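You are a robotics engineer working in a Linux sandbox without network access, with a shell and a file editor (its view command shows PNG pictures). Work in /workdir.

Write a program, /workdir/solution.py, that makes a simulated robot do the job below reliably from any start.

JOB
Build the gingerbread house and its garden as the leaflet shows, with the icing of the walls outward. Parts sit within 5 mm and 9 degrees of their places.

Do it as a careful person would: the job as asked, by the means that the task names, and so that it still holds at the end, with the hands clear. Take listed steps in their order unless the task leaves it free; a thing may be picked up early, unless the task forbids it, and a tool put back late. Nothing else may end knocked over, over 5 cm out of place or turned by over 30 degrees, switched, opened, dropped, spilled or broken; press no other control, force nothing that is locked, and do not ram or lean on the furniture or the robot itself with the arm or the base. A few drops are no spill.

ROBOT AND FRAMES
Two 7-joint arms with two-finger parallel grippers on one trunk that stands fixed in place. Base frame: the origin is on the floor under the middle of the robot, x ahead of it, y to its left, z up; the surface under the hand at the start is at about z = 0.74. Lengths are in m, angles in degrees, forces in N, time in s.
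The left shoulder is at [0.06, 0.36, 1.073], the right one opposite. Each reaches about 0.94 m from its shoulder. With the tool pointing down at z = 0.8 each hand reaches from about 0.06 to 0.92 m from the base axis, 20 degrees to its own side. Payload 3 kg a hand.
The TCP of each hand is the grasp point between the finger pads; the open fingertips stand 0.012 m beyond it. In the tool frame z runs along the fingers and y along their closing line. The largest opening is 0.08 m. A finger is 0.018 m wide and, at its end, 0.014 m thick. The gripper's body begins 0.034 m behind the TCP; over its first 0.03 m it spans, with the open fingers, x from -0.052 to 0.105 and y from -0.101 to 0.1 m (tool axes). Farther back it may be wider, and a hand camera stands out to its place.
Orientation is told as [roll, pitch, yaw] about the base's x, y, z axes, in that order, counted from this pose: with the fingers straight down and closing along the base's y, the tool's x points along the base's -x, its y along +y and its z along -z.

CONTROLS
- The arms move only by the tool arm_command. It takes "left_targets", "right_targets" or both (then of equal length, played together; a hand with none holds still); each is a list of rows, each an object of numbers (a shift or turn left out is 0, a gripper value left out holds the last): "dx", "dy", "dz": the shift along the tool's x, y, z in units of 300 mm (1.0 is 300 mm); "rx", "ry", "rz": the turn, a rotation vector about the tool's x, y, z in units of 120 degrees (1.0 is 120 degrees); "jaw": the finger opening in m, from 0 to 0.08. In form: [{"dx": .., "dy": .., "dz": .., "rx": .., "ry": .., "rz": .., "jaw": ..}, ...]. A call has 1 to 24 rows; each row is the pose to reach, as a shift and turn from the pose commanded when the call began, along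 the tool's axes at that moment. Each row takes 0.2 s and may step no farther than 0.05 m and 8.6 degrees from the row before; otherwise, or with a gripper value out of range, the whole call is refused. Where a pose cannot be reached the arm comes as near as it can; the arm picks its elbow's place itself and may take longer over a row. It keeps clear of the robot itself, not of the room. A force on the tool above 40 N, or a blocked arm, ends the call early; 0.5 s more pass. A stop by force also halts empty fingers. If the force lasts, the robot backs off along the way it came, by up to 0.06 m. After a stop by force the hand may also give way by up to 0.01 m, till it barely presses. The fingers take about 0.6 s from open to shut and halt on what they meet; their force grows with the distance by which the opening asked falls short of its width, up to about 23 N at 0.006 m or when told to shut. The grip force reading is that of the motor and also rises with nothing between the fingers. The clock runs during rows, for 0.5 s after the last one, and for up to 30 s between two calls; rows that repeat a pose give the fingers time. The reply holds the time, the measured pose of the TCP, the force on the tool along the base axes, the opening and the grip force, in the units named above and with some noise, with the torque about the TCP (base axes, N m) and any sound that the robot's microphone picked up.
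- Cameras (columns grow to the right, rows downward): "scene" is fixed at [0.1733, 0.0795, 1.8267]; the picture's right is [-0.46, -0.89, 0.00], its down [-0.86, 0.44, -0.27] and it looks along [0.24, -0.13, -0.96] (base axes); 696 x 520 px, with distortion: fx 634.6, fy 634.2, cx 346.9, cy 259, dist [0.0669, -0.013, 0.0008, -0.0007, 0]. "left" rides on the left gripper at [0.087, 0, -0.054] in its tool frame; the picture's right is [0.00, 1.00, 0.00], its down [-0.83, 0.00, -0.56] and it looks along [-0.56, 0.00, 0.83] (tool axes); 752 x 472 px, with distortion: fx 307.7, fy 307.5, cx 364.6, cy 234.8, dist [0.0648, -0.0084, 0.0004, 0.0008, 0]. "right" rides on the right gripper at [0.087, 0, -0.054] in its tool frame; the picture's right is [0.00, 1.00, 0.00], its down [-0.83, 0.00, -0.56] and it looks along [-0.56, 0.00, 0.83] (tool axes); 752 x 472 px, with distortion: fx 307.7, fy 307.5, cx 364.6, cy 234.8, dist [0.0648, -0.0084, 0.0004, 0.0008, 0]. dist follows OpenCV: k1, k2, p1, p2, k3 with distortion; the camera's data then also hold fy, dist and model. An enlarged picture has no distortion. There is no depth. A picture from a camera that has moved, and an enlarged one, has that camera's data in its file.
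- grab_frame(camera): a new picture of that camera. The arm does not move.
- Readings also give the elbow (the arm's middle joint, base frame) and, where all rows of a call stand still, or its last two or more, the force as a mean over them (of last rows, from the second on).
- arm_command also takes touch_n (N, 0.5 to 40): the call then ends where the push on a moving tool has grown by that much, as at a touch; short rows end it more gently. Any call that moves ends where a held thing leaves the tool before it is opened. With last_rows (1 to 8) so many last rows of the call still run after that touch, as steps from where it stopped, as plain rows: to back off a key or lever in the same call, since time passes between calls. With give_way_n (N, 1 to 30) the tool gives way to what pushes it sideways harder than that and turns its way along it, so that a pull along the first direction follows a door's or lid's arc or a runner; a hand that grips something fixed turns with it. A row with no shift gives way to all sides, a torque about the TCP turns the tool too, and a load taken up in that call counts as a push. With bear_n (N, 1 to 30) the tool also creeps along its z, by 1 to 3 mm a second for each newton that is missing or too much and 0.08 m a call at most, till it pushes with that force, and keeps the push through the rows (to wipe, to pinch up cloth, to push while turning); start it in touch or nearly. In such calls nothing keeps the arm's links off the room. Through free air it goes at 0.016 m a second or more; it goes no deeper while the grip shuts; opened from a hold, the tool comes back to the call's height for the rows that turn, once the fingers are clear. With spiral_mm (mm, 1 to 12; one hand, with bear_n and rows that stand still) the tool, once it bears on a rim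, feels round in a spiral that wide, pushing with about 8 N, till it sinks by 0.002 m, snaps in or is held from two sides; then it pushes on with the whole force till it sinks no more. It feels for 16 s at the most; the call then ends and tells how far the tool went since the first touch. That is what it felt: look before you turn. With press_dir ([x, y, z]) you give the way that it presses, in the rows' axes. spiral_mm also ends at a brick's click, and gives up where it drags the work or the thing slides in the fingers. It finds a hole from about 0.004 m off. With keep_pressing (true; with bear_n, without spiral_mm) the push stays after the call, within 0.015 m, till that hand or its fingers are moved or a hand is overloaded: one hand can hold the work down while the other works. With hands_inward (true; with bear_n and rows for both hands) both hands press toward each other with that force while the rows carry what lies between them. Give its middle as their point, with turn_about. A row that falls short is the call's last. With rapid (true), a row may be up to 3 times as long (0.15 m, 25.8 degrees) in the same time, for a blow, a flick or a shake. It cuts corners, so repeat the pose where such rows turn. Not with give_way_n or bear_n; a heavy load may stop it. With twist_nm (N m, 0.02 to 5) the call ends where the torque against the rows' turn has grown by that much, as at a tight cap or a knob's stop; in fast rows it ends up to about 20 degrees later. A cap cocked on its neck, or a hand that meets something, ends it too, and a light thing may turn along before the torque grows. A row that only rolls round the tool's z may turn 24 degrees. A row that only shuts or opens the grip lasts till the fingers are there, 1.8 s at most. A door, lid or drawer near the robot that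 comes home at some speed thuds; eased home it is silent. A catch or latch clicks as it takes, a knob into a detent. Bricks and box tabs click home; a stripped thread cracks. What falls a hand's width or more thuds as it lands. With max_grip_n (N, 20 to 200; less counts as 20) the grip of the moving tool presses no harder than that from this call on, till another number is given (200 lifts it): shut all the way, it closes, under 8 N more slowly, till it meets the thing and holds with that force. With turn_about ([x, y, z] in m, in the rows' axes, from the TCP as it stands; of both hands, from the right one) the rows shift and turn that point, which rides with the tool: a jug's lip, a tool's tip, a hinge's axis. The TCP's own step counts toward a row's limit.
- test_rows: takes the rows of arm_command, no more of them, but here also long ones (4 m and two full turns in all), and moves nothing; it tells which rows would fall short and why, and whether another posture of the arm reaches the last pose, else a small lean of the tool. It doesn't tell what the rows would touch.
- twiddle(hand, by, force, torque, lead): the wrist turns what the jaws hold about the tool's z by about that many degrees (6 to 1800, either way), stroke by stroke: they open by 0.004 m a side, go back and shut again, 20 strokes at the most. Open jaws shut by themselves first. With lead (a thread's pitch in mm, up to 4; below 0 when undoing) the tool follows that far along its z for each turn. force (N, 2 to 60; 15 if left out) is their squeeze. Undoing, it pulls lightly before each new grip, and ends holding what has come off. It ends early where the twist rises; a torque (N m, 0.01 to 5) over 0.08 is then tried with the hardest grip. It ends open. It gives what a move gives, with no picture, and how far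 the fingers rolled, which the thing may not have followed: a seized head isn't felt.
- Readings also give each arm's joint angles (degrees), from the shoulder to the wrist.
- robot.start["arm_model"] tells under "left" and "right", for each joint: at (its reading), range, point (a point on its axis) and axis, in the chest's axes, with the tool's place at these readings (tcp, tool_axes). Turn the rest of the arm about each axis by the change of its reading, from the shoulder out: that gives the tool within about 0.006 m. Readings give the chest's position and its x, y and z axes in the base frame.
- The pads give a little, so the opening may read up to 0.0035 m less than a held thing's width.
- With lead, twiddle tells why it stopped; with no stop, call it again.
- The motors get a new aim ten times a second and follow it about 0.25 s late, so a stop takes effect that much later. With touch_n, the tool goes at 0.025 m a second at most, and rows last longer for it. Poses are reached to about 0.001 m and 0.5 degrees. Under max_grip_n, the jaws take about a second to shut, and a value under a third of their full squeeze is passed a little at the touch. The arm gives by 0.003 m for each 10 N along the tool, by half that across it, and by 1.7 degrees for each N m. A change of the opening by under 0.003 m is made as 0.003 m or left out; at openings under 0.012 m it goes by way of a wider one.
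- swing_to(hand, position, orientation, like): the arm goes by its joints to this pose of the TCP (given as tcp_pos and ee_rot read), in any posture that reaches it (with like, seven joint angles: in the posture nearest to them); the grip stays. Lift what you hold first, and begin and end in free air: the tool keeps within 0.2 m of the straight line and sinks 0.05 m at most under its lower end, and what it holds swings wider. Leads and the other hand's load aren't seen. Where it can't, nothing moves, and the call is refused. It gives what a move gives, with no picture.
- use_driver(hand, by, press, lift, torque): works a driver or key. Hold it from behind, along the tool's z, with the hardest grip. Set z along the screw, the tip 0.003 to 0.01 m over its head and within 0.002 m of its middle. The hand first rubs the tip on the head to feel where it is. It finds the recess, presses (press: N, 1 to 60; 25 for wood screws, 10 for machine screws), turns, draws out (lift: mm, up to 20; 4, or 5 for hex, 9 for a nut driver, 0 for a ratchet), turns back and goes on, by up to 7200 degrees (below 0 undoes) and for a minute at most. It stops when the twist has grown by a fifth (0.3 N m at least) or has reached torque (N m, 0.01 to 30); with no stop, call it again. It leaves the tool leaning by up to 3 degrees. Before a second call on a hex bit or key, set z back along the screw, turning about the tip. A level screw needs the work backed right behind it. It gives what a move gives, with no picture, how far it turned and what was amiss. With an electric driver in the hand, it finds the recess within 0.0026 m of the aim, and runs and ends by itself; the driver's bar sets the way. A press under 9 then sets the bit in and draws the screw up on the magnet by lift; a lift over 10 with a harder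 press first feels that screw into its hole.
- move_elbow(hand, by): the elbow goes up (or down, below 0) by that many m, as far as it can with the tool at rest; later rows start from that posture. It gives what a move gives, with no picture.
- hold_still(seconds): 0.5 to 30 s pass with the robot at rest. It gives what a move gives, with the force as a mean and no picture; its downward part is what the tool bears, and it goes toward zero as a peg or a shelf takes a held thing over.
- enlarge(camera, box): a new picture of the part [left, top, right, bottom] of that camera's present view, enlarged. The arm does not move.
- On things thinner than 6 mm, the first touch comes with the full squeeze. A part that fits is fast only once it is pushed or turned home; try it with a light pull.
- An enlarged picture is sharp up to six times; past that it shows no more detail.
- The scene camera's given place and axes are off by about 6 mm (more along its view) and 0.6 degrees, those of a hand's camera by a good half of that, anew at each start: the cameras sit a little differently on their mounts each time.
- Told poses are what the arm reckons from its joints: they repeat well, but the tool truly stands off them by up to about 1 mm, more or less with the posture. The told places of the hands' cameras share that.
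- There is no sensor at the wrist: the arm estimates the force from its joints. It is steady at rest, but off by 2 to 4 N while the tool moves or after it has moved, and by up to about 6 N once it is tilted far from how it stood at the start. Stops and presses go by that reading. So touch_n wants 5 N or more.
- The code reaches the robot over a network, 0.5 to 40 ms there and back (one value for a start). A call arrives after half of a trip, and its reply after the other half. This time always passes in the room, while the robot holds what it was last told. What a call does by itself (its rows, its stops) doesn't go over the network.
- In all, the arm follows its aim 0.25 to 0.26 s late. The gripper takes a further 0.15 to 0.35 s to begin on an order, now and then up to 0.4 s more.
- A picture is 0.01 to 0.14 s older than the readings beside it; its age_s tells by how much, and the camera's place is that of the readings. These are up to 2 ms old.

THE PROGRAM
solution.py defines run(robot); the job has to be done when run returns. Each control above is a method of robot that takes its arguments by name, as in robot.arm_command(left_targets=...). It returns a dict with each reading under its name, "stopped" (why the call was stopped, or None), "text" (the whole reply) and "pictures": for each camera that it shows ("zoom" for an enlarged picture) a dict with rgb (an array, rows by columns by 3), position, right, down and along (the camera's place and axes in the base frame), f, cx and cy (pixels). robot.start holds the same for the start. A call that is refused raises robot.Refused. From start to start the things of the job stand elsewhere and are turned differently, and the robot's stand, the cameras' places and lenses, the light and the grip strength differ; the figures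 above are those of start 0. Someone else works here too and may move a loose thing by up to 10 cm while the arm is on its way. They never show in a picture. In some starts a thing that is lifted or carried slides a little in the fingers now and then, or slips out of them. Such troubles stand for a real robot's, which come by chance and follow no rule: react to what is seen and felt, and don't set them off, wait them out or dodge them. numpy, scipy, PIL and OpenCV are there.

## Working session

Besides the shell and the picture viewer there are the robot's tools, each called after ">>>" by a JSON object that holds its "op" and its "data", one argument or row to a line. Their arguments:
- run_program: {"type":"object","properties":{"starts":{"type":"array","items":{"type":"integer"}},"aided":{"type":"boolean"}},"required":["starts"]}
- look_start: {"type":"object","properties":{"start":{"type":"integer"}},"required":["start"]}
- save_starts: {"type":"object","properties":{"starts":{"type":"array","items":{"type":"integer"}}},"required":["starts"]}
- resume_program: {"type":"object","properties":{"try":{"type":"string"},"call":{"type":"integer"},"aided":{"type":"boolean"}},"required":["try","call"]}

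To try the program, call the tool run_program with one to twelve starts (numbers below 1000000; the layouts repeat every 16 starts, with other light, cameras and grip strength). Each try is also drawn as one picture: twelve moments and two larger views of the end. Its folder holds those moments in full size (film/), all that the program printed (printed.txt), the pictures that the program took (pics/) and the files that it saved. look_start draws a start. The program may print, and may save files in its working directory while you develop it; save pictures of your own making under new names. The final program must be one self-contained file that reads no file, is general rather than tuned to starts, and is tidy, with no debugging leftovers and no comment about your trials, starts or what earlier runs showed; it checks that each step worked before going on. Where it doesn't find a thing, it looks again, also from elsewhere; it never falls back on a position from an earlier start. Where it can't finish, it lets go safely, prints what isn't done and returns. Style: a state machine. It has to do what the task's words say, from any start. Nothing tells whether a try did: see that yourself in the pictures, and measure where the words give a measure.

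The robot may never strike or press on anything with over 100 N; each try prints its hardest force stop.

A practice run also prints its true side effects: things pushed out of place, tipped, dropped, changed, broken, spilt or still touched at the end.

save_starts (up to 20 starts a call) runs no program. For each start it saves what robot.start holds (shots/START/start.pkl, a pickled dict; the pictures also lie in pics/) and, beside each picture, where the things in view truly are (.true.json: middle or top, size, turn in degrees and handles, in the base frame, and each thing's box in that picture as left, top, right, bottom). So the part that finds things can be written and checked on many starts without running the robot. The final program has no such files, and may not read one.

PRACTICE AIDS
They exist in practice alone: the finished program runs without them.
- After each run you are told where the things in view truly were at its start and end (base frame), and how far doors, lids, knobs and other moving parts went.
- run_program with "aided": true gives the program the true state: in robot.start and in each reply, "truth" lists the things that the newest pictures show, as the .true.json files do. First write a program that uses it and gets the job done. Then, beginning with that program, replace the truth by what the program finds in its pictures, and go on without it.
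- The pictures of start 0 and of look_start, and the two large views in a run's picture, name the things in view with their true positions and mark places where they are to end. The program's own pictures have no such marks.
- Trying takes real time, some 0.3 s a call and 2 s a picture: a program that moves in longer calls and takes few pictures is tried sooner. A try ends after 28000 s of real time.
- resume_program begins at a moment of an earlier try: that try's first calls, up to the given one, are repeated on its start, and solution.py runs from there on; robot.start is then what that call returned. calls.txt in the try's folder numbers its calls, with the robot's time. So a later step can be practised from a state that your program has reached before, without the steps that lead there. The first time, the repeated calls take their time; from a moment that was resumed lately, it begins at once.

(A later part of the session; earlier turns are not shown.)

```bash
cd /workdir; cat dev/src/40_parts.py dev/src/50_arm.py
```

```text
# ---------------------------------------------------------------------------------------- parts

Hold = namedtuple("Hold", "tool width cost")
Kind = namedtuple("Kind", "name shape holds spins depth drops rests slants", defaults=((),))
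Step = namedtuple("Step", "kind goal entry_turn aside", defaults=(0, 0))


def distance_to(bodies, points):
    """How far the points stay from the bodies, at the least; below zero where they reach into them."""
    return min((moved(inverse(body.pose), points) @ planes[:, :3].T + planes[:, 3]).max(1).min()
               for body in bodies for planes in body.shape.planes)


def hand_bodies(tool, opening):
    return [Body(PALM, tool)] + [Body(FINGER, tool @ side @ frame((0, opening / 2, 0))) for side in (np.eye(4), HALF_TURN)]


def holds(shape, width, places, tilts=(0,), plane=np.eye(4), contact=None):
    """Poses of the tool in the part's frame, closing along the y of the plane.

    Places are (x, z, cost) in that plane.  With a line of contact, a hold costs more the less of it the pads cover.
    """
    found = []
    for (x, z, cost), tilt, side in itertools.product(places, tilts, (np.eye(4), HALF_TURN)):
        tool = plane @ frame((x, 0, z), ry=tilt) @ DOWN @ side
        covered = 12.0
        if contact is not None:
            line = moved(inverse(tool) @ plane, np.linspace(*contact, 21))
            covered = ((np.abs(line[:, 0]) < 8.5) & (np.abs(line[:, 2] - 2.5) < 9)).mean() * norm(line[0] - line[-1])
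        palm, *fingers = hand_bodies(tool, width + 5)
        if covered > 3.5 and distance_to([palm], shape.skin) > 5 and distance_to(fingers, shape.skin) > 1:
            found.append(Hold(tool, width, cost + 2.5 * ramp(covered, 10, 3)))
    return found


def both_ways(shape, width, places, tilts, plane, contact=None):
    """Like holds, and the same mirrored in x."""
    return [hold for sign in (1, -1) for hold in holds(
        shape, width, [(sign * x, z, cost) for x, z, cost in places], [sign * tilt for tilt in tilts], plane, contact)]


def resting(shape, tilt):
    """The pose in which the shape, tilted about its y, touches the ground."""
    return frame((0, 0, -moved(frame(ry=tilt), shape.corners)[:, 2].min()), ry=tilt)


def gumdrop_kind(name, shape):
    """A gumdrop that is let go at one of its slants falls on its foot, or else on its side."""
    axis = ((0, 0, 1), (0, 0, 16))
    grips = (holds(shape, 17.5, [(x, z, x / 8) for x in (0, 4) for z in (15, 18, 21)], (0,), contact=axis)
             + holds(shape, 17.5, [(x, z, x / 20) for x in (0, 4, 7) for z in (15, 18, 21)], (20, 30, 36, 42, 48), contact=axis)
             + holds(shape, 17.5, [(7.5, z, 0.3) for z in (9, 12, 15)], (42, 48, 55, 62, 70, 90, 135), contact=axis)
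             + holds(shape, 17.5, [(0, 2, 0.5), (4, 2, 1)], (135, 155, 180), contact=axis)
             + holds(shape, 20, [(x, 6, 1) for x in (0, 4)], plane=frame((0, 0, 10), rx=90)))
    return Kind(name, shape, grips, shape.spins, 6, ((0.8, 0), (2, 0.3), (3.5, 1.5)),
                [resting(shape, tilt) for tilt in (0, 91.8, 180)], [resting(shape, tilt) for tilt in (24, 91.8, 130)])


ONE_WAY = np.eye(4)[None]
ACROSS = frame(rz=90)
SLOT_DROPS = ((1.5, 0), (5, 0.3), (8, 0.8))
LYING_PLATE = (frame((0, 0, 4), rx=90), frame((0, 0, 4), rx=-90))


def plate_kind(name, shape, heights, tilts=(0,), spins=ONE_WAY, depth=14, drops=SLOT_DROPS):
    places = [(0, z, 0.4 * rank) for rank, z in enumerate(heights)]
    return Kind(name, shape, holds(shape, 8, places, tilts), spins, depth, drops, LYING_PLATE)


FRONT_GABLE = plate_kind("front gable", GABLE, (70, 76), (0, 15, -15))
BACK_GABLE = FRONT_GABLE._replace(name="back gable")
SIDE_WALL = plate_kind("side wall", WALL, (44, 48, 52))
TREE_FOOT = plate_kind("lower tree half", LOWER_TREE, (38, 42, 48), (0, 15, -15), LOWER_TREE.spins)
TREE_TOP = plate_kind("upper tree half", UPPER_TREE, (62, 65, 68, 71, 74), (0, 15, -15), UPPER_TREE.spins, 33,
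                      ((5, 0), (9, 0.2), (13, 0.4), (17, 0.8), (21, 1.5)))
FENCE_PANEL = plate_kind("fence", FENCE, (18, 22, 26, 29, 32), (0, 15, -15, 30, -30, 45, -45))
ROOF_PANEL = Kind("roof panel", ROOF,
                  holds(ROOF, 20, [(0, 22, 0)]) + holds(ROOF, 20, [(0, 22, 1)], plane=ACROSS)
                  + holds(ROOF, 20, [(0, 24, 1.2)], (18, -18, 35, -35)),
                  ROOF.spins, 0, ((2.0, 0),), (frame(),))
SUGAR_STICK = Kind("sugar stick", STICK,
                   holds(STICK, 14, [(x, z, cost + abs(z) / 25) for x, cost in ((6, 0), (7.5, 0.6), (9, 2))
                                     for z in (0, -20, 20, -40, 40)], (90,))
                   + holds(STICK, 14, [(9.5, z, 1.5 + abs(z) / 25) for z in (0, -20, 20, -40, 40)], (62, 118)),
                   STICK.spins, 0, ((2.5, 0), (4.5, 0.4), (6.5, 1.5)), (frame((0, 0, 7), ry=90),))
CANDY_CANE = Kind("candy cane", CANE,
                  holds(CANE, 9.8, [(4, 48, 0), (8, 54, 0.1), (12, 55, 0.3), (17, 54, 0.5), (12, 60, 0.9)], (0, 15, -15, 30, -30))
                  + both_ways(CANE, 33.8, [(0, 47, 0.5)], (10, 20, 30), frame((12, 0, 0), rz=90))
                  + both_ways(CANE, 33.8, [(8.5, 44, 2), (11.5, 45, 3)], (45, 90), frame((12, 0, 0), rz=90)),
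                  ONE_WAY, 14, SLOT_DROPS, (frame((0, 0, 4.9), rx=90), frame((0, 0, 4.9), rx=-90)))
LOLLY = Kind("lollipop", LOLLIPOP,
             holds(LOLLIPOP, 10, [(0, 3, 0), (4, 4, 0.3), (-4, 4, 0.3)], (0, 20, -20, 35, -35, 50, -50, 65, -65, 80, -80))
             + both_ways(LOLLIPOP, 29.3, [(0, 0, 0), (9, 0, 0), (11.7, 1, 0), (11.7, 2.5, 0)], (40, 50, 60, 90), ACROSS,
                         ((-5, 0, 0), (5, 0, 0)))
             + both_ways(LOLLIPOP, 4.6, [(9, z, 2) for z in (-27, -38)], (90,), ACROSS),
             LOLLIPOP.spins, 15.5, ((0, 0), (4, 1), (8, 2)), (frame((0, 0, 5), rx=90), frame((0, 0, 15), ry=77.7)))
RED_DROP = gumdrop_kind("red gumdrop", RED_GUMDROP)
GREEN_DROP = gumdrop_kind("green gumdrop", GREEN_GUMDROP)

# The steps of the leaflet, in the base's frame: x to the right as seen from the garden, y to the back.
# The icing of a plate is on its -y face.  A side wall comes down askew, since it only just fits between the gables.
# A roof panel is let go a little nearer to the ridge, from where it slides against the lips of the gables.
STEPS = [Step(FRONT_GABLE, frame((0, -16, 0))), Step(BACK_GABLE, frame((0, 76, 0), rz=180)),
         Step(SIDE_WALL, frame((42, 30, 0), rz=90), 28), Step(SIDE_WALL, frame((-42, 30, 0), rz=-90), 28),
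         Step(ROOF_PANEL, frame((-30.7, 30, 75.1), ry=-35), aside=2.2),
         Step(ROOF_PANEL, frame((30.7, 30, 75.1), ry=35), aside=-2.2),
         Step(SUGAR_STICK, frame((0, 30, 102), rx=90)),
         Step(TREE_FOOT, frame((108, 44, 0))), Step(TREE_FOOT, frame((-108, 44, 0))),
         Step(TREE_TOP, frame((108, 44, 0), rz=90)), Step(TREE_TOP, frame((-108, 44, 0), rz=90)),
         Step(LOLLY, frame((-116, -38, 44.5))),
         Step(CANDY_CANE, frame((-62, -52, 0), rz=180)), Step(CANDY_CANE, frame((62, -52, 0))),
         Step(RED_DROP, frame((-21, -52, -6))), Step(GREEN_DROP, frame((21, -52, -6))),
         Step(GREEN_DROP, frame((-21, -90, -6))), Step(RED_DROP, frame((21, -90, -6))),
         Step(FENCE_PANEL, frame((98, -90, 0))), Step(FENCE_PANEL, frame((-98, -90, 0)))]
PEGGED = (CANDY_CANE, LOLLY)

# Where the kit keeps its parts, in the frames of the rack and of the board.  Parts with no place lie loose.
RACK_PARTS = [(FRONT_GABLE, frame((42, 55, 0))), (BACK_GABLE, frame((-42, 110, 0))),
              (TREE_TOP, frame((70, 110, -14))), (TREE_TOP, frame((-70, 55, -14)))]
RACK_PARTS += [(kind, frame((x, y, 0))) for kind, y in ((SIDE_WALL, 0), (TREE_FOOT, -55), (FENCE_PANEL, -110))
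               for x in (53, -53)]
BOARD_PARTS = [(CANDY_CANE, frame((-80, -65.5, 0), ry=3)), (CANDY_CANE, frame((56, -65.5, 0), ry=3)),
               (ROOF_PANEL, None), (ROOF_PANEL, None), (SUGAR_STICK, None), (LOLLY, frame((0, -65.5, 46))),
               (RED_DROP, None), (RED_DROP, None), (GREEN_DROP, None), (GREEN_DROP, None)]


class Part(Body):
    """A part of the kit: where it is believed to be, the slab that it stands in and the step that it has done."""

    def __init__(self, kind, slab, pose):
        super().__init__(kind.shape, pose)
        self.kind, self.slab, self.step, self.detours = kind, slab, None, 0

    @property
    def marks(self):
        return moved(self.pose, self.shape.core)

    @property
    def foot(self):
        """The end of the part that goes into a hole; else its middle."""
        return moved(self.pose, (0, 0, self.shape.corners[:, 2].min())) if self.kind.depth else self.centre

    @property
    def mouth(self):
        """The part's axes, at the height of the top of the slab that it stands in."""
        return shifted(self.pose, self.pose[:3, 2] * (self.slab.pose[2, 3] - self.pose[2, 3]))

    @property
    def pegged(self):
        return any(self.kind is kind for kind in PEGGED)


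def refine(kind, pose, views, scene, floor):
    """The best fit of a loose part near a pose; where the part could rest flat on the ground, that is preferred."""
    shape, free = kind.shape, fit(Body(kind.shape, pose), views, scene)
    turn, sink, doubt = (181, 15, 0.2) if shape.radius < 20 else (25, 7, 0.04)
    centre, rests, scores = moved(free.pose, shape.centre), [], [(free.quality - doubt, free)]
    options = [frame(rz=yaw) @ rest for rest in kind.rests for yaw in range(0, 360, 5)]
    for rest in sorted(options, key=lambda option: difference(shape, option, free.pose)[1]):
        if difference(shape, rest, free.pose)[1] < turn and all(difference(shape, rest, old)[1] > 40 for old in rests):
            rests.append(rest)
    for rest, level in itertools.product(rests, np.unique(floor(centre + box((-4, 4), (-4, 4), (0,))))):
        middle = moved(rest, shape.centre)
        if abs(level + middle[2] - centre[2]) < sink:
            rest = shifted(rest, np.r_[centre[:2] - middle[:2], level])
            found = fit(Body(shape, rest), views, scene, (5, 5, 0.6, 0.3, 0.3, 25), (5, 3.5, 2, 1.5),
                        frame(moved(rest, shape.centre)))
            scores.append((found.quality - 0.1 * (rest[2, 2] < -0.9), found))
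    return max(scores, key=lambda pair: pair[0])[1]


# ----------------------------------------------------------------------------------------- arms

class Setback(Exception):
    """A step did not go as planned."""


class Chain:
    """The joints of an arm: where they put the tool, and which of their angles put it at a pose."""

    EASE = np.array([0, 10, 0, 110, 0, 65, -45.0])
    GIVE = np.array([100, 80, 80, 80, 110, 90, 170.0])
    SEEDS = np.array([(q3 / -2, 15, q3, 110, q5, 65, q7) for q3, q5 in ((0, 0), (50, -70), (-50, 70), (30, 70), (-30, -70))
                      for q7 in (-160, -45, 70)])

    def __init__(self, model, chest):
        self.zero = np.array(model["at"])
        self.low, self.high = np.array(model["range"]).T
        self.axes = unit(np.array(model["axis"])) @ chest[:3, :3].T
        self.points = moved(chest, 1000 * np.array(model["point"]))
        self.tool = chest @ told_pose(model["tcp"], model["tool_axes"])
        self.crosses = np.cross(np.eye(3), self.axes[:, None])

    def forward(self, joints):
        """The tool's poses, and the points and axes of the joints, for rows of joint angles."""
        turns = np.radians(joints - self.zero)[..., None, None]
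        turns = np.eye(3) + np.sin(turns) * self.crosses + (1 - np.cos(turns)) * (self.crosses @ self.crosses)
        pose, points, axes = np.tile(np.eye(4), (len(joints), 1, 1)), [], []
        for k in range(7):
            points.append(pose[:, :3, :3] @ self.points[k] + pose[:, :3, 3])
            axes.append(pose[:, :3, :3] @ self.axes[k])
            pose[:, :3, :3] = pose[:, :3, :3] @ turns[:, k]
            pose[:, :3, 3] = points[k] - pose[:, :3, :3] @ self.points[k]
        return pose @ self.tool, np.stack(points, 1), np.stack(axes, 1)

    def strain(self, joints):
        """How awkward each posture is."""
        room = np.minimum(joints - self.low, self.high - joints)
        return (((joints - self.EASE) / self.GIVE) ** 2 + 3 * ramp(room, 28, 0) ** 2).sum(-1)

    def solve(self, goal, joints, relax):
        """Steers rows of joint angles to the pose, easing their strain if told to; also tells which got there."""
        for left in range(30 if relax else 10, -1, -1):
            pose, points, axes = self.forward(joints)
            slopes = np.concatenate([np.cross(axes, pose[:, None, :3, 3] - points) / 300, axes], 2)
            miss = np.c_[(goal[:3, 3] - pose[:, :3, 3]) / 300,
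                         Rotation.from_matrix(goal[:3, :3] @ pose[:, :3, :3].transpose(0, 2, 1)).as_rotvec()]
            square = slopes.transpose(0, 2, 1) @ slopes
            drift = np.zeros_like(joints)
            if relax and left > 4:
                nudge = np.eye(7) * 0.5
                drift = np.clip(6 * (self.strain(joints[:, None] - nudge) - self.strain(joints[:, None] + nudge)), -0.2, 0.2)
            step = np.linalg.solve(square + 0.002 * np.eye(6), miss[..., None] - slopes.transpose(0, 2, 1) @ drift[..., None])
            step = np.degrees((slopes @ step)[..., 0] + drift)
            joints = np.clip(joints + step / np.maximum(np.abs(step).max(1, keepdims=True) / 25, 1), self.low + 3, self.high - 3)
        return joints, (norm(miss) < 0.004) & (np.linalg.eigvalsh(square)[:, 0] > 0.07 ** 2)

    def follow(self, joints, goal):
        """The posture that an arm would come to on a straight way to the goal, or None."""
        joints, reached = self.solve(goal, joints[None], False)
        return joints[0] if reached[0] else None

    def spheres(self, joints):
        """Balls that hold the arm from the elbow to the flange, as centres for each posture, and radii."""
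        pose, points, _ = self.forward(joints)
        elbow, wrist = points[:, 3], points[:, 4]
        centres = [elbow + share * (wrist - elbow) for share in (0, 0.25, 0.5, 0.75, 1)]
        centres = np.concatenate([np.stack(centres, 1), moved(pose, [(0, 0, -215), (0, 0, -150)])], 1)
        return centres, np.array([95, 95, 80, 75, 72, 62, 60.0])


def told_pose(position, axes):
    pose = frame(1000 * np.array(position))
    pose[:3, :3] = Rotation.from_matrix(np.array(axes).T).as_matrix()
    return pose


class Rig:
    """The robot, its latest readings and its two arms."""

    def __init__(self, robot):
        self.robot, self.readings = robot, robot.start
        self.arms = [Arm(self, "left"), Arm(self, "right")]

    def call(self, control, **arguments):
        try:
            reply = getattr(self.robot, control)(**arguments)
        except self.robot.Refused as refusal:
            raise Setback(f"{control} was refused: {refusal}") from refusal
        if "left_tcp_pos" in reply:
            self.readings = reply
        return reply


class Arm:
    """One arm with its gripper and its camera.

    Its load is the part that it holds, at the pose held in the tool's frame.  Its mishaps are the poses
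    of the tool at which something has gone wrong in the present step.
    """

    def __init__(self, rig, name):
        self.rig, self.name, self.side = rig, name, 1 if name == "left" else -1
        start = rig.readings
        self.chain = Chain(start["arm_model"][name], told_pose(start["chest position"], start["chest axes"]))
        self.picture = start["pictures"][name]
        self.shift, self.gain = np.zeros(3), np.ones(3)
        self.load, self.held, self.pinched, self.mishaps = None, None, 0.0, []
        self.mount = inverse(self.tool) @ told_pose(self.picture["position"],
                                                    [self.picture[axis] for axis in ("right", "down", "along")])

    def reading(self, name):
        return np.array(self.rig.readings[f"{self.name}_{name}"], float)

    @property
    def tool(self):
        return frame(1000 * self.reading("tcp_pos") + self.shift, *self.reading("ee_rot")) @ DOWN

    @property
    def joints(self):
        return self.reading("joint angles")

    @property
    def opening(self):
        return 1000 * float(self.reading("grip_width"))

    @property
    def squeeze(self):
        return float(self.reading("gripper_force"))

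    @property
    def other(self):
        return self.rig.arms[self.side > 0]

    def command(self, rows, **options):
        return self.rig.call("arm_command", **{f"{self.name}_targets": rows}, **options)["stopped"]

    def grip(self, opening):
        self.command([{"jaw": float(np.clip(opening, 0, 80)) / 1000}] * 3, max_grip_n=20)

    def pinch(self, width):
        """Closes on a thing of this width just firmly enough to carry it, since most of the parts are soft."""
        self.grip(width - 3.7)
        if self.squeeze < 4:
            self.grip(width - 6.7)
        self.pinched = self.opening

    def gripping(self):
        """Whether something is still between the fingers.  A grip that has gone slack is tightened first."""
        if self.squeeze < 2.5 and self.opening > self.pinched - 2.5:
            self.grip(self.opening - 5)
        return self.squeeze > 1.5 and self.opening > self.pinched - 2.5

    def stands_at(self, goal):
        miss = offset(self.tool, goal)
        return norm(miss[:3]) < 5 and norm(miss[3:]) < 3

    def rows(self, goal, pace, lead=None):
        """The rows of a straight move to the goal; with a lead, the first row goes to that pose."""
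        first, last = np.zeros(6) if lead is None else offset(self.tool, lead), offset(self.tool, goal)
        count = int(np.ceil(max(norm((last - first)[:3]) / pace, norm((last - first)[3:]) / 6, 1)))
        steps = np.linspace(first, last, count + 1)[lead is None:] / (300, 300, 300, 120, 120, 120)
        return [dict(zip(("dx", "dy", "dz", "rx", "ry", "rz"), step.tolist())) for step in steps]

    def glide(self, goal, pace=20.0, touch=None, lead=None):
        """Moves straight to the goal, by pace in each row.  Returns whether nothing stopped it."""
        for _ in range(8):
            rows = self.rows(goal, pace, lead)
            if self.command(rows[:24], **({"touch_n": touch} if touch else {})):
                return False
            if len(rows) <= 24:
                break
            lead = None
        return True

    def move(self, goal, pace=20.0, touch=None):
        """Like glide, where the way should be free."""
        if not (self.glide(goal, pace, touch) and self.stands_at(goal)):
            raise Setback(f"the {self.name} hand was held up")

    def swing(self, joints):
        """Swings to a posture.  Returns whether the robot knew a way there."""
        goal = self.chain.forward(joints[None])[0][0]
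        turn = Rotation.from_matrix((goal @ DOWN)[:3, :3]).as_euler("xyz", degrees=True)
        try:
            reply = self.rig.call("swing_to", hand=self.name, position=((goal[:3, 3] - self.shift) / 1000).tolist(),
                                  orientation=turn.tolist(), like=joints.tolist())
        except Setback:
            return False
        if reply["stopped"]:
            raise Setback(f"the {self.name} arm was stopped: {reply['stopped']}")
        return True

    def camera(self, tool):
        """The camera as it would stand with the tool at a pose."""
        return Camera(self.picture, tool @ self.mount,
                      hand_bodies(tool, self.opening) + hand_bodies(self.other.tool, self.other.opening))

    def look(self, point=None, radius=None):
        """Takes a picture; with a point, an enlarged one that shows the given radius round it."""
        self.rig.call("hold_still", seconds=0.5)
        camera, picture = self.camera(self.tool), None
        if point is not None:
            half = max(radius * camera.focus[0] / norm(point - camera.origin), camera.size[1] / 8)
            half = half * camera.size / camera.size[1]
            if half[1] < camera.size[1] / 2.6:
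                middle = np.clip(camera.project(point)[0], half, camera.size - half)
                window = np.r_[middle - half, middle + half].astype(int).tolist()
                picture = self.rig.call("enlarge", camera=self.name, box=window)["pictures"]["zoom"]
        picture = picture or self.rig.call("grab_frame", camera=self.name)["pictures"][self.name]
        return View(picture, camera.pose, camera.hands, self.gain)
```

```bash
cd /workdir; cat dev/src/60_plan.py dev/src/65_world.py
```

```text
# ------------------------------------------------------------------------------------- planning

class Relief:
    """The height of the scene over each square millimetre.  A hand clear of it is also clear on its way up."""

    CORNER, SIZE = np.array([100, -850]), (1700, 950)
    MARGINS = (0.6, 1, 2, 3, 5, 8, 24)

    def __init__(self, bodies, table):
        height = np.full(self.SIZE, table, np.float32)
        for body in bodies:
            for corners, planes in zip(body.shape.pieces, body.shape.planes):
                corners = moved(body.pose, corners)[:, :2] - self.CORNER
                (x0, y0), (x1, y1) = np.clip([corners.min(0), corners.max(0) + 2], 0, self.SIZE[::-1]).astype(int)
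                x, y = np.meshgrid(np.arange(x0, x1) + self.CORNER[0], np.arange(y0, y1) + self.CORNER[1])
                enter, leave = crossing(planes, moved(inverse(body.pose), np.stack([x, y, 0 * x], -1)), body.pose[2, :3])
                height[y0:y1, x0:x1] = np.maximum(height[y0:y1, x0:x1], np.where(enter < leave, leave, 0))
        self.levels, grown = [], 0
        for margin in self.MARGINS:
            for _ in range(grown, int(margin)):
                grown += 1
                height = cv2.dilate(height, cv2.getStructuringElement(cv2.MORPH_RECT if grown % 2 == 0 else cv2.MORPH_CROSS, (3, 3)))
            self.levels.append(height.ravel())

    def clearance(self, points, most=8):
        """For each set of points, the margin by which it stands clear; below zero where it does not."""
        cells = np.clip(points[..., :2] - self.CORNER + 0.5, 0, np.subtract(self.SIZE[::-1], 1)).astype(int)
        cells = cells[..., 1] * self.SIZE[1] + cells[..., 0]
        return np.max([np.minimum((points[..., 2] - level[cells]).min(-1), margin)
                       for margin, level in zip(self.MARGINS, self.levels) if margin <= most], 0)

    def hand_clearance(self, tools, opening):
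        """The same for a hand at each of some poses; its body needs more room than its fingers."""
        fingers = np.vstack([moved(body.pose, FINGER.skin) for body in hand_bodies(np.eye(4), opening)[1:]])
        room = self.clearance(moved(tools, np.vstack([fingers[::6], PALM.corners])), 0.6)
        free = room > 0
        if free.any():
            room[free] = np.minimum(self.clearance(moved(tools[free], fingers)),
                                    self.clearance(moved(tools[free], PALM.skin)) * 1.25 - 2)
        return room


def tightness(room):
    """The cost of passing things at this distance."""
    return np.where(room >= 0.9, 6 / np.maximum(room, 0.9) - 0.75, np.inf)


def backed_off(tool, distance=18.0):
    """The tool drawn back from a grip, as steeply as the open fingers allow."""
    closing = tool[..., :3, 1]
    return shifted(tool, distance * unit(UP - closing * closing[..., 2:]))


# The room left between the part and each open finger, how far the tool stands off the part's middle, and the cost.
# A loose part in a tight place may be gripped off its middle: the fingers nudge it there.
GAPS = ((7, 0, 0), (4, 0, 0.4), (2.5, 0, 1.2))
NUDGES = ((4, 2.8, 1.8), (4, -2.8, 1.8), (3, 4, 3.5), (3, -4, 3.5))

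Stance = namedtuple("Stance", "cost tool gap drop joints")
Plan = namedtuple("Plan", "cost arm hold pick target")


class Planner:
    """Chooses postures, grips, ways and viewpoints for an arm among the things of a scene."""

    BALL = unit(np.vstack([turned([(1, 0), (0.8, -0.6), (0.4, -0.9)], 8), -UP]))
    HAND = np.array([(0, -65, -70), (0, 0, -70), (0, 65, -70), (85, 0, -65), (0, 0, 0), (0, 0, 55.0)])
    LIFTS = (0, 35, 70, 110, 160, 220, 290)
    WAYPOINTS = ((430, 330, 1130, 0), (350, 540, 1120, 20), (480, 150, 1120, -45), (480, 300, 1080, 80), (420, 300, 1100, -100))

    def __init__(self, arm, relief):
        self.arm, self.chain, self.relief, self.known = arm, arm.chain, relief, {}
        self.others = None

    def hand_points(self):
        """Points on the hand and on what it holds, in the tool's frame."""
        load = [Body(self.arm.load.kind.shape, self.arm.held)] if self.arm.load else []
        return np.vstack([moved(body.pose, body.shape.skin[::2]) for body in hand_bodies(np.eye(4), self.arm.opening) + load])

    def outline(self, chain, joints):
        """The balls of an arm and of its hand."""
        centres, radii = chain.spheres(joints)
        return (np.concatenate([centres, moved(chain.forward(joints)[0], self.HAND)], 1),
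                np.r_[radii, 55, 55, 55, 35, 55, 55])

    def slack(self, joints, of_other=False):
        """By how much the arm in each posture keeps farther than it must off the scene, the trunk and the other arm."""
        centres, radii = self.outline(self.chain, joints)
        points = (centres[:, :7, None] + radii[:7, None, None] * self.BALL).reshape(len(joints), -1, 3)
        slacks = [self.relief.clearance(points) - 8, (norm(centres[..., :2]) - radii - 130).min(1),
                  (centres[:, 4:, 0] - radii[4:] - 110).min(1)]
        if of_other:
            other = self.arm.other
            others, sizes = self.outline(other.chain, other.joints[None] if self.others is None else self.others)
            slacks.append((norm(centres[:, None, :, None] - others[:, None]) - radii[:, None] - sizes - 25).min((1, 2, 3)))
        return np.minimum(np.array(slacks).T, 0)

    def posture(self, tool, lift=0.0, of_other=False):
        """The cost and the joint angles of the best posture for the pose from which the tool can also rise, or None."""
        joints, reached = self.chain.solve(tool, np.vstack([self.chain.SEEDS, self.arm.joints]), True)
        joints = joints[reached & ~self.slack(joints, of_other).any(1)]
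        costs = self.chain.strain(joints) + norm(joints - self.arm.joints) / 400
        for k in np.argsort(costs)[:4]:
            above = self.chain.follow(joints[k], raised(tool, lift)) if lift else joints[k]
            if above is not None:
                return costs[k] + max(self.chain.strain(above) - self.chain.strain(joints[k]), 0), joints[k]
        return None

    def stances(self, tools, width, drops, gaps, turn=None):
        """The best way to stand at each of these poses of the tool with the fingers open, the cheapest first."""
        tools = tools[(tools[:, 2, 2] < -0.35) & (np.abs(tools[:, 2, 1]) < 0.62)]
        highest = moved(raised(tools, drops[-1][0]), PALM.skin[::9])
        tools = tools[self.relief.clearance(highest, 0.6) > 0]
        least, best = np.full(len(tools), np.inf), {}
        for (drop, drop_cost), (gap, aside, gap_cost) in itertools.product(drops, gaps):
            index = np.flatnonzero(least > drop_cost + gap_cost)
            if not index.size:
                continue
            poses = tools[index] @ frame((0, aside, 0))
            room = self.relief.hand_clearance(raised(poses, drop), width + 2 * gap)
            askew = (np.abs(poses[:, 2, 1]) > 0.08) & (room > 0)
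            if askew.any():
                room[askew] = np.minimum(room[askew], self.relief.hand_clearance(
                    backed_off(raised(poses[askew], drop)), width + 2 * gap))
            if turn is not None:
                room = np.minimum(room, self.relief.hand_clearance(turn @ poses, width))
            for k, pose, cost in zip(index, poses, tightness(room) + drop_cost + gap_cost):
                if cost < least[k]:
                    least[k] = cost
                    best[k] = Stance(cost + (angle(pose[:3, 2], -UP) / 50) ** 2, pose, gap, drop, None)
        return sorted(best.values(), key=lambda stance: stance.cost)

    def best_stance(self, stances, bound=np.inf):
        """The stance that is cheapest with its posture and the mishaps near it counted, or None."""
        best = None
        for stance in stances:
            if stance.cost >= bound:
                break
            tool = raised(stance.tool, stance.drop)
            key = tuple(np.round(np.r_[tool[:3, :3].ravel() * 12, tool[:3, 3] / 60]))
                self.known[key] = self.posture(tool, 90)
            if self.known[key]:
                mishaps = sum(norm(offset(tool, other) / (30, 30, 30, 25, 25, 25)) < 1 for other in self.arm.mishaps)
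                cost = stance.cost + 0.5 * self.known[key][0] + 2.5 * mishaps
                joints = self.chain.follow(self.known[key][1], tool) if cost < bound else None
                if joints is not None and all(self.chain.follow(joints, raised(tool, lift)) is not None for lift in (50, 90)):
                    bound, best = cost, stance._replace(cost=cost, joints=joints)
        return best

    def pickings(self, part):
        """The holds by which the part can be taken where it is, each with its stances."""
        poses, gaps = levelled(part.kind, part.pose) @ part.kind.spins, GAPS if part.slab else GAPS + NUDGES
        found = [(hold, self.stances(poses @ hold.tool, hold.width, ((0, 0),), gaps)) for hold in part.kind.holds]
        return [(hold, stances) for hold, stances in found if stances]

    def placings(self, kind, grip, width, target):
        """The stances for setting down a part that is held with the tool at grip in its frame."""
        tools = levelled(kind, target.pose) @ kind.spins @ grip
        return self.stances(tools, width, target.drops, GAPS, target.entry if target.turn else None)

    def plan(self, kind, pickings, target, bound=np.inf):
        """The cheapest way to bring a part to the target with one of the holds by which it can be taken, or None."""
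        options, best = [], None
        for hold, pick in pickings:
            if hold.cost + pick[0].cost < bound and (place := self.placings(kind, hold.tool, hold.width, target)):
                options.append((hold.cost + pick[0].cost + place[0].cost, hold, pick, place))
        for least, hold, pick, place in sorted(options, key=lambda option: option[0]):
            if least >= bound:
                break
            pick = self.best_stance(pick, bound - hold.cost - place[0].cost)
            place = pick and self.best_stance(place, bound - hold.cost - pick.cost)
            if place:
                bound = hold.cost + pick.cost + place.cost
                best = Plan(bound, self.arm, hold, pick, target)
        return best

    def way(self, origin, goal):
        """From one posture to another: how far to rise first, and the postures before and after the swing; or None."""
        points = self.hand_points()

        def ends(joints):
            tool = self.chain.forward(joints[None])[0][0]
            for lift in self.LIFTS:
                joints = self.chain.follow(joints, raised(tool, lift)) if lift else joints
                if joints is None:
                    return
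                if self.relief.clearance(moved(raised(tool, lift), points), 24) >= 18:
                    yield lift, joints

        least = np.minimum(1.2 * self.slack(origin[None], True), (0, -20, -20, 0))
        for (rise, start), (_, end) in sorted(itertools.product(ends(origin), ends(goal)), key=lambda p: p[0][0] + p[1][0]):
            path = np.linspace(start, end, 5 + int(np.abs(end - start).max() / 2.5))
            if ((self.relief.clearance(moved(self.chain.forward(path)[0], points), 24) >= 15).all()
                    and (self.slack(path, True) >= least).all()):
                return rise, start, end
        return None

    def routes(self, goal):
        """The chains of ways that lead to a posture: the direct one, and those by way of a high pose."""
        if direct := self.way(self.arm.joints, goal):
            yield [direct]
        for x, y, z, yaw in self.WAYPOINTS:
            if via := self.posture(frame((x, y * self.arm.side, z), rz=yaw * self.arm.side) @ DOWN, of_other=True):
                if (second := self.way(via[1], goal)) and (first := self.way(self.arm.joints, via[1])):
                    yield [first, second]

    def legs(self, start, end):
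        """The postures at which to break a swing so that the tool keeps near straight lines."""
        places = self.chain.forward(np.linspace(start, end, 9))[0][:, :3, 3]
        bow = norm(places - np.linspace(places[0], places[-1], 9)).max()
        if bow < 110 and places[:, 2].min() > places[[0, -1], 2].min() - 25 and np.abs(end - start).max() < 130:
            return [end]
        return self.legs(start, (start + end) / 2) + self.legs((start + end) / 2, end)

    def travel(self, goal, route):
        """Brings the tool to the goal: up, across by swings of the joints, and down.  Returns whether it could."""
        for rise, start, end in route:
            if rise:
                self.arm.move(raised(self.arm.tool, rise))
            if not all(self.arm.swing(posture) for posture in self.legs(start, end)):
                return False
        if norm(offset(self.arm.tool, goal)) <= 6:
            return True
        if not self.arm.glide(goal, 5.0, touch=12):
            raise Setback(f"the {self.arm.name} hand met something on its way")
        return self.arm.stands_at(goal)

    def go(self, tool):
        """Travels to a pose in the best posture for it.  Returns whether there was a way."""
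        posture = self.posture(tool, of_other=True)
        return bool(posture) and self.visit([(tool, posture[1])])

    def visit(self, stops):
        """Travels to the first of some poses with postures to which there is a way.  Returns whether there was one."""
        return any(self.travel(tool, route) for tool, joints in stops[:5] for route in self.routes(joints))

    def aimed(self, point, distance, yaw, slant):
        """The tool's pose at which its camera looks at the point, from a slant off the vertical."""
        tool = frame(ry=angle(self.arm.mount[:3, 2], UP) - slant, rz=yaw) @ DOWN
        camera = tool @ self.arm.mount
        return shifted(tool, point - distance * camera[:3, 2] - camera[:3, 3])

    def viewpoints(self, point, distances, slants, worth, yaws=range(0, 360, 30)):
        """Reachable poses for a look at the point, with their postures, the best first by what each camera is worth."""
        tools = np.array([self.aimed(point, *choice) for choice in itertools.product(distances, yaws, slants)])
        tools = tools[self.relief.clearance(moved(tools, self.hand_points()), 24) >= 20]
        costs = [norm(tool[:3, 3] - point) / 250 - worth(self.arm.camera(tool)) for tool in tools]
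        found = []
        for k in np.argsort(costs):
            if len(found) > 2 and costs[k] > found[0][0]:
                break
            if posture := self.posture(tools[k], of_other=True):
                found = sorted(found + [(costs[k] + 0.25 * posture[0], tools[k], posture[1])], key=lambda entry: entry[0])
        return [entry[1:] for entry in found]


def levelled(kind, pose):
    """The pose; of a round part, the one of its equal poses in which its y axis lies level."""
    if len(kind.spins) <= 2 or abs(pose[2, 2]) > 0.99:
        return pose
    return pose @ frame(rz=heading(pose[2, :2]))
< truncated lines 265-421 >
...s the parts anew."""
        middle = slab.pose[:3, 3] + (-20, 25 * (slab is self.board), 0) + aside
        points = middle + box((-120, 0, 120), (-150, 0, 150), (25,))
        views = self.views_of(points, self.scene(), 3, (320,), (5, 30), None)
        self.follow(slab, views, 0 if slab is not self.base else 1)
        self.locate(parts, views, middle)

    def locate(self, parts, views, middle):
        """Checks the parts against the views, and searches round the middle for those that are not where they were."""
        for part in parts:
            if part.pose is not None and sum(view.sees(part.marks, self.scene(part), 8).mean() for view in views) > 1.2:
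                found = self.fit_part(part, views)
                if found.quality > (0.25 if part.slab else 0.5):
                    part.pose = found.pose
                else:
                    part.pose = part.slab = None
        area = np.r_[middle[:2] - 260, self.table + 3], np.r_[middle[:2] + 260, self.table + 80]
        for part in parts * 2:
            if part.pose is None:
                self.find(part, views, area)
        for part in parts:
            if part.pose is not None:
                self.face(part, views)

    def find(self, part, views, area):
        """Looks for a lost part in the empty holes that are meant for it, and then all over the area."""
        for slab, kit in ((self.rack, RACK_PARTS), (self.board, BOARD_PARTS), (self.base, [step[:2] for step in STEPS])):
            for pose in [slab.pose @ home for kind, home in kit if kind is part.kind and kind.depth > 10]:
                if all(norm(other.pose[:3, 3] - pose[:3, 3]) > 10 for other in self.parts
                       if other.kind is part.kind and other.pose is not None):
                    found = self.fit_part(Part(part.kind, slab, pose), views)
                    if found.quality > 0.55:
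                        part.pose, part.slab = found.pose, slab
                        return
        fits = Search(part.shape, views, self.scene(), self.floor).fits(area)
        if fits and fits[0].quality > 0.55:
            part.pose = fits[0].pose
            part.pose = self.fit_part(part, views).pose
            part.slab = self.holder(part)

    def holder(self, part):
        """The slab in which the part stands, or None."""
        if part.kind.depth > 10 and part.pose[2, 2] > 0.97:
            for slab in self.slabs:
                foot = moved(inverse(slab.pose), part.foot)
                if foot[2] < -7 and (np.abs(foot[:2]) < slab.shape.corners[:, :2].max(0) - 8).all():
                    return slab
        return None

    def face(self, part, views):
        """Believes a wall to be turned round if the views show its icing on the other side."""
        if part.shape in (GABLE, WALL):
            front, back = (sum(view.icing(Body(part.shape, part.pose @ spin), self.scene(part)) for view in views)
                           for spin in part.shape.spins)
            if back > front + 15:
                part.pose = part.pose @ HALF_TURN

    def fit_part(self, part, views):
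        """The fit of a part near where it is believed to be, standing in its hole or lying loose."""
        if part.slab is None:
            return refine(part.kind, part.pose, views, self.scene(part), self.floor)
        spread = self.STANDING if part.shape.colours[0] == GINGER else (1.5, 1.5, 0.7, 3, 3, 20)
        return fit(part, views, self.scene(part), spread, axes=part.mouth)

    def gather(self, views, count, middle, radius, distances, slants, worth, witness=None):
        """Adds views of a place until there are count of them, each from the viewpoint that is then worth most.

        They are taken by the nearer arm if it can, or else by the witness, a planner for the arm that holds nothing.
        """
        for arm in [witness.arm] if witness else sorted(self.nearest_arms(middle), key=lambda arm: bool(arm.load)):
            if len(views) < count and not witness:
                self.park(arm.other)
            planner = witness or self.planner(arm)
            while len(views) < count and planner.visit(planner.viewpoints(middle, distances, slants, worth)):
                views.append(arm.look(middle if radius else None, radius))

    def views_of(self, points, scene, count, distances, slants, radius):
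        """Views that show most of the points, from different sides."""
        views, middle = [], points.mean(0)

        def worth(camera):
            apart = min([angle(middle - camera.origin, middle - view.origin) for view in views], default=0)
            return 4 * camera.sees(points, scene, 8).mean() + 2 * ramp(apart, 0, 60)

        self.gather(views, count, middle, radius, distances, slants, worth)
        if len(views) < 2:
            raise Setback("a place cannot be looked at")
        return views

    def study(self, part):
        """Close views of a part from different sides."""
        return self.views_of(part.marks, self.scene(part), 2, (210, 270), (15, 35, 50), part.shape.radius + 25)

    def examine(self, part, view, witness=None):
        """Two views, corrected by the base, that add most to what a given view tells about a part; and that view."""
        views, scene, point, told = [view] if view else [], self.scene(part) + self.leaflets, part.foot, {}

        def worth(camera):
            told.update({seen: seen.information(part, scene, point) for seen in views if seen not in told})
            known = np.diag([3.0, 3, 3, 6, 6, 6]) ** 2
            known = inverse(inverse(known) + sum(told.values()) + camera.information(part, scene, point))
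            return -1.5 * np.log(np.diag(known) @ (1, 1, 0.4, 0.1, 0.1, 0.05 * (len(part.kind.spins) <= 2)))

        stations = ((300, 380, 460), (45, 57, 68)) if witness else ((230, 300), (20, 40, 58))
        self.gather(views, len(views) + 2, (part.centre + point) / 2, part.shape.radius + 45, *stations, worth, witness)
        for seen in views[bool(view):]:
            self.anchor(seen, point)
        return views[::-1]

    def anchor(self, view, point):
        """Corrects the view's pose by the base as it shows round a point, and returns the correction."""
        found = fit(self.base, [view], self.scene(self.base), (1, 1, 0.7, 0.03, 0.03, 0.15), (3, 2, 1.5), frame(point))
        correction = self.base.pose @ inverse(found.pose)
        view.pose = correction @ view.pose
        return correction

    def follow(self, slab, views, least=1):
        """Follows a slab that was pushed a little, by more than least.  Returns whether the views show it there."""
        found = fit(slab, views, self.scene(slab), (5, 5, 0.7, 0.03, 0.03, 1.5), (10, 5, 2.5, 1.5))
        change, quality = offset(slab.pose, found.pose), found.quality if len(views) > 1 else found.last
        if quality > 0.4 and max(norm(change[:2]) / 2, abs(change[5]) / 0.8) > least:
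            self.shift(slab, slab.pose @ frame((*change[:2], 0), rz=change[5]))
        return quality > 0.4

    def judge(self, part, views):
        """The fit of a part that should be built in."""
        if part.pegged:
            return fit_either(part, views, self.scene(part), (0.5, 0.5, 1, 1.5, 1.5, 3), (0.7, 0.7, 4, 6, 6, 10), 0.05, part.mouth)
        return fit_either(part, views, self.scene(part), (0.7, 0.7, 1, 0.8, 0.8, 1.2), (3, 3, 4, 5, 5, 6), 0.08)

    def in_place(self, pose, step, strict):
        """Whether a part at the pose has done the step; strictly, with a margin for the errors of the eye."""
        place = self.base.pose @ step.goal
        shift, turn = difference(step.kind.shape, pose, place)
        return ((shift < 3.8 and turn < 6 if strict else shift < 5 and turn < 9)
                and (len(step.kind.spins) > 1 or pose[:3, 1] @ place[:3, 1] > 0))


class Strategy:
    """Decides by which arm and grip a part is moved, and where it is laid down in between if one grip will not do."""

    def __init__(self, world):
        self.world = world

    def goal(self, step):
        base = self.world.base
        return Target(base.pose @ shifted(step.goal, (step.aside, 0, 0)), base, step.kind.depth, step.kind.drops, step)

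    def planners(self, part, relief):
        return [Planner(arm, relief) for arm in self.world.nearest_arms(part.centre)]

    @staticmethod
    def cheapest(planners, kind, pickings, target, bound=np.inf):
        """The best plan of the nearer arm, unless the other has a much better one; or None."""
        plan = planners[0].plan(kind, pickings, target, bound)
        if not plan or plan.cost > 5:
            return planners[1].plan(kind, pickings, target, plan.cost - 1.5 if plan else bound) or plan
        return plan

    def direct(self, part, target):
        """The plan for bringing the part to the target with one grip, or None."""
        planners = self.planners(part, self.world.relief(part))
        return self.cheapest(planners, part.kind, planners[0].pickings(part), target)

    def shelves(self, part, rest, shun):
        """Targets at which the part could be set on the board, the roomiest first; shun is a part to keep away from."""
        board, others = self.world.board, [other for other in self.world.waiting() if other is not part]
        spots = moved(board.pose, box(range(-90, 91, 15), range(-120, 121, 15), (0,)))
        room = np.full(len(spots), 100.0)
        for other in others:
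            tall = other is shun or other.marks[:, 2].max() > board.pose[2, 3] + 35
            room = np.minimum(room, norm(spots[:, None, :2] - other.marks[:, :2]).min(1) - 40 * tall)
        room -= norm(spots - board.centre) / 5
        relief, rest = self.world.relief(part), shifted(rest, -moved(rest, part.shape.centre) * (1, 1, 0))
        for _ in range(4):
            spot = spots[np.argmax(room)]
            room[norm(spots - spot) < 55] = -np.inf
            for yaw in range(0, 360, 360 if len(part.kind.spins) > 2 and rest[2, 2] > 0.99 else 45):
                pose = frame(spot, rz=heading(board.pose[:3, 0]) + yaw) @ rest
                points = moved(pose, part.shape.skin)
                if ((np.abs(moved(inverse(board.pose), points)[:, :2]) < (112, 147)).all()
                        and relief.clearance(points + 9 * UP) >= 8):
                    yield Target(pose)

    def detour(self, part, target, shun, bound):
        """The plan for setting the part down so that it is easy to bring to the target from there; or None.

        It is set on the board or, if it is pegged and due, stood in its own hole at another turn.
        Where no stage leads on at once, it may still be worth bringing the part out into the open.
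        """
        planners, best = self.planners(part, self.world.relief(part)), None
        pickings = planners[0].pickings(part)
        dead_end = 30 if shun or (part.detours < 2 and not part.slab) else np.inf
        for rank, rest in enumerate([part.kind.rests[0], *part.kind.slants] if pickings else ()):
            stages = list(self.shelves(part, rest, shun))
            if part.pegged and not shun and not part.slab:
                stages += [Target(target.pose @ frame(rz=yaw), target.slab, target.depth, target.drops)
                           for yaw in range(45, 360 // len(part.kind.spins), 45)]
            for stage in stages:
                plan = self.cheapest(planners, part.kind, pickings, stage, bound)
                if not plan or (best and bound < 30 and best.cost < plan.cost + 0.5 and not stage.slab
                                and norm(best.target.pose[:3, 3] - stage.pose[:3, 3]) > 50):
                    continue
                onward = planners[0].pickings(Part(part.kind, stage.slab, stage.pose))
                onward = self.cheapest(planners, part.kind, onward, target, bound - plan.cost)
                total = plan.cost + (onward.cost if onward else dead_end + 4 * rank)
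                if total < bound:
                    bound, best = total, plan
            if best and bound < 30:
                break
        return best

    def within_reach(self, part, *without, extra=()):
        """Whether the part could be gripped, with some things taken away and others added."""
        planners = self.planners(part, self.world.relief(part, *without, extra=extra))
        return any(planner.best_stance(stances, 11 - hold.cost)
                   for hold, stances in planners[0].pickings(part) for planner in planners)

    def obstacle(self, part):
        """The loose or pegged part that has to be moved before this one can be gripped, or None."""
        near = sorted((other for other in self.world.waiting()
                       if other is not part and other.detours < 2 and other.slab is not self.world.rack),
                      key=lambda other: norm(other.centre - part.centre) + 100 * (other.kind is CANDY_CANE))[:5]
        for count in (1, 2, 3):
            for group in itertools.combinations(near, count):
                if self.within_reach(part, *group):
                    return next((other for other in group if self.within_reach(other)), None)
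        return None

    def drag(self, part):
        """The arm, the stance and the shift by which shut fingers can draw a part to where it can be gripped; or None."""
        relief, top = self.world.relief(part), moved(part.pose, part.shape.pieces[0])
        tools = np.array([frame((*top.mean(0)[:2], top[:, 2].max() + 12), rz=yaw) @ DOWN for yaw in range(0, 360, 15)])
        yaws = heading(part.pose[:3, 2]) + np.arange(0, 360, 180 if part.kind is SUGAR_STICK else 45)
        for distance, yaw in itertools.product(range(25, 130, 20), yaws):
            shifts = np.linspace(0, distance, 8)[:, None] * frame(rz=yaw)[:3, 0]
            if (relief.clearance(part.marks + shifts[:, None] + UP, 0.6).min() > 0
                    and np.ptp(self.world.floor(part.centre + shifts)) < 1
                    and all(self.within_reach(Part(part.kind, None, shifted(part.pose, share * shifts[-1])), part)
                            for share in (0.85, 1))):
                costs = tightness(np.min([relief.hand_clearance(shifted(tools, shift), 0) for shift in shifts], 0))
                stances = [Stance(costs[k], tools[k], 0, 0, None) for k in np.argsort(costs)]
                for planner in self.planners(part, relief):
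                    if stance := planner.best_stance(stances):
                        return planner.arm, stance, shifts[-1]
        return None

    def endangered(self, step):
        """A loose part that could no longer be gripped once the step is done, or None."""
        loose = [part for part in self.world.waiting() if not part.slab]
        built = Body(step.kind.shape, self.goal(step).pose)
        for part in loose:
            if (part.kind is not step.kind and not part.detours and norm(part.centre - built.centre) < 220
                    and not self.within_reach(part, *loose, extra=[built]) and self.within_reach(part, *loose)):
                return part
        return None
```

```bash
cd /workdir; sed -n 262,300p dev/src/60_plan.py; sed -n 1,135p dev/src/65_world.py
```

```text
    if len(kind.spins) <= 2 or abs(pose[2, 2]) > 0.99:
        return pose
    return pose @ frame(rz=heading(pose[2, :2]))


class Target:
    """Where to set a part down: its pose, the slab that takes it, how deep it goes in and how high it may be let go.

    A target with a step is the part's place in the house.
    """

    def __init__(self, pose, slab=None, depth=0, drops=((0.8, 0), (2, 1)), step=None):
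        self.slab, self.depth, self.drops, self.step = slab, depth, drops, step
        self.local = inverse(slab.pose) @ pose if slab else pose
        self.turn = step.entry_turn if step else 0

    @property
    def pose(self):
        return self.slab.pose @ self.local if self.slab else self.local

    @property
    def entry(self):
        """The motion that lifts the part from its place to where it is turned straight on its way down."""
        middle = frame(self.pose[:3, 3])
        return raised(middle @ frame(rz=self.turn), self.depth + 12) @ inverse(middle)


# ---------------------------------------------------------------------------------------- world

class World:
    """What is believed about the things on the table, and the looks that keep the belief true."""

    TABLE = ((150, 950), (-750, 750))
    OVERLOOKS = ((480, 240, 1120), (400, 300, 1200), (560, 200, 1180))
    GAUGE_VIEWS = ((0, 0), (45, 39), (-45, 44), (-135, 34), (-90, 4), (-90, 35), (90, 30))
    STANDING = (1.5, 1.5, 0.5, 1.5, 1.0, 1.5)

    def __init__(self, rig):
        self.rig, self.arms = rig, rig.arms
        self.base, self.rack, self.board = self.slabs = [Body(BASE), Body(RACK), Body(BOARD)]
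        self.parts, self.leaflets, self.table = [], [], 740.0

    def scene(self, *without):
        return [body for body in self.slabs + self.parts if body.pose is not None and body not in without]

    def waiting(self):
        """The parts that are in sight, not held and not yet built in."""
        return [part for part in self.scene(*self.slabs, *(arm.load for arm in self.arms)) if part.step is None]

    def floor(self, points):
        return ground(points, self.slabs, self.table)

    def relief(self, *without, extra=()):
        beside = [] if self.rack.pose is None else [Body(NEIGHBOURS, self.rack.pose)]
        return Relief([*self.scene(*without), *self.leaflets, *beside, *extra], self.table)

    def planner(self, arm):
        return Planner(arm, self.relief(arm.load))

    def nearest_arms(self, point):
        return self.arms if point[1] > self.base.centre[1] else self.arms[::-1]

    def shift(self, slab, pose):
        """Believes the slab to be at the pose, with all that stands in it."""
        for part in self.scene(*self.slabs):
            if part.slab is slab:
                part.pose = pose @ inverse(slab.pose) @ part.pose
        slab.pose = pose

    def park(self, arm):
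        """Takes the arm out of the way, up and to its own side; the other one first if that is the only way."""
        for mover in (arm, arm.other, arm):
            rest = frame((350, 540 * mover.side, 1120), rz=20 * mover.side) @ DOWN
            if (norm(offset(mover.tool, rest)) < 20 or self.planner(mover).go(rest)) and mover is arm:
                return
        raise Setback(f"no free way for the {arm.name} arm")

    def bring(self, arm, tool, joints):
        """Travels with an arm, after taking the other one away if it stands in the way."""
        planner = self.planner(arm)
        if planner.slack(joints[None], True).any() or not planner.way(arm.joints, joints):
            self.park(arm.other)
        if not planner.visit([(tool, joints)]):
            self.park(arm.other)
            if not planner.go(tool):
                raise Setback(f"no free way for the {arm.name} arm")

    def overlook(self):
        """Views from high above, and the rough poses of the base, the rack and the board in them."""
        views, known = [], self.base.pose is not None
        yaws = heading(self.base.pose[:3, 0]) + np.arange(-45, 46, 3) if known else range(0, 360, 3)
        for x, y, z in self.OVERLOOKS:
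            for arm in self.arms:
                self.planner(arm).go(frame((x, y * arm.side, z), ry=20) @ DOWN)
            views += [arm.look() for arm in self.arms]
            base = match_template(views, WHITE, self.table + BASE_HEIGHT, slab_template(BASE), self.TABLE, 4, yaws)
            trays = match_template(views, WOOD | GINGER, self.table + TRAY_HEIGHT, slab_template(RACK), self.TABLE, 4,
                                   range(-180, 0, 3), 2)
            found = base + sorted(trays, key=lambda peak: -peak[1][1, 3])
            if min(score for score, _ in found) > (0.15 if known else 0.3):
                return views, [fit(Body(slab.shape, pose), views, [], SLIDING, (12, 6, 4)).pose
                               for slab, (_, pose) in zip(self.slabs, found)]
        raise Setback("the base, the rack and the board were not all found")

    def recheck(self):
        """Looks whether the base, the rack or the board has been moved, and follows it.  Returns whether one has."""
        moves = [(slab, pose) for slab, pose in zip(self.slabs, self.overlook()[1])
                 if norm(offset(slab.pose, pose) / (6, 6, 20, 9, 9, 2.5)) > 1]
        for slab, pose in moves:
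            self.shift(slab, pose)
        for slab, _ in moves:
            self.sweep(slab, self.waiting())
        return bool(moves)

    def gauge(self, arm):
        """Views of the empty base from several sides, each with the base's fit in it."""
        shots, planner = [], self.planner(arm)
        for yaw, slant in self.GAUGE_VIEWS:
            tool = planner.aimed(self.base.pose[:3, 3], 270, yaw * arm.side, slant)
            if len(shots) < 5 and planner.go(tool):
                view = arm.look()
                found = fit(self.base, [view], [], (10, 10, 8, 0.7, 0.7, 3), (12, 6, 3))
                found = fit(Body(BASE, found.pose), [view], [], FREE, (2, 1.5))
                if found.quality > 0.4:
                    shots.append((view, found))
        if len(shots) < 3:
            raise Setback(f"the {arm.name} camera did not see the base well")
        return shots

    def survey(self):
        """Finds the slabs, calibrates the cameras on the base and then finds the leaflets and the parts."""
        self.parts = []
        views, (self.base.pose, self.rack.pose, self.board.pose) = self.overlook()
        views = dict(zip(views, itertools.cycle(self.arms)))
        back = moved(self.base.pose, BASE.corners)[:, 0].max()
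        self.leaflets = [Body(LEAFLET, frame((back + 20, y, self.table), rz=-90)) for y in (-460, 0, 460)]
        shots = []
        for arm in self.arms[::-1]:
            self.park(arm.other)
            shots += [(arm, view, found) for view, found in self.gauge(arm)]
        mounts, shifts, self.base.pose = calibrate([(self.arms.index(arm), view.pose, found) for arm, view, found in shots],
                                                   self.base.pose)
        views.update({view: arm for arm, view, _ in shots})
        for arm, mount, shift in zip(self.arms, mounts, shifts):
            whites = [view.tint(moved(found.pose, BASE.core * (1, 1, 0))) for by, view, found in shots if by is arm]
            gain = 1 / np.median(whites, 0)
            arm.mount, arm.shift, arm.gain = arm.mount @ mount, arm.shift + shift, arm.gain * gain
            for view in (view for view, by in views.items() if by is arm):
                view.pose, view.rgb, view.maps = shifted(view.pose @ mount, shift), view.rgb * np.float32(gain), {}
        peaks = match_template(list(views), WHITE, self.table, leaflet_template, ((back - 40, 1000), (-700, 900)), 4,
                               range(-130, -50, 2), 2)
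        self.leaflets = [Body(LEAFLET, pose) for score, pose in peaks if score > 0.55] or self.leaflets
        for slab, kit in ((self.rack, RACK_PARTS), (self.board, BOARD_PARTS)):
            self.parts += [Part(kind, None if home is None else slab, None if home is None else slab.pose @ home)
                           for kind, home in kit]
        self.sweep(self.rack, self.parts[:len(RACK_PARTS)])
        self.sweep(self.board, self.parts[len(RACK_PARTS):])

    def sweep(self, slab, parts, aside=(0, 0, 0)):
        """Looks over a slab, or beside it, from three sides, and finds the parts anew."""
```

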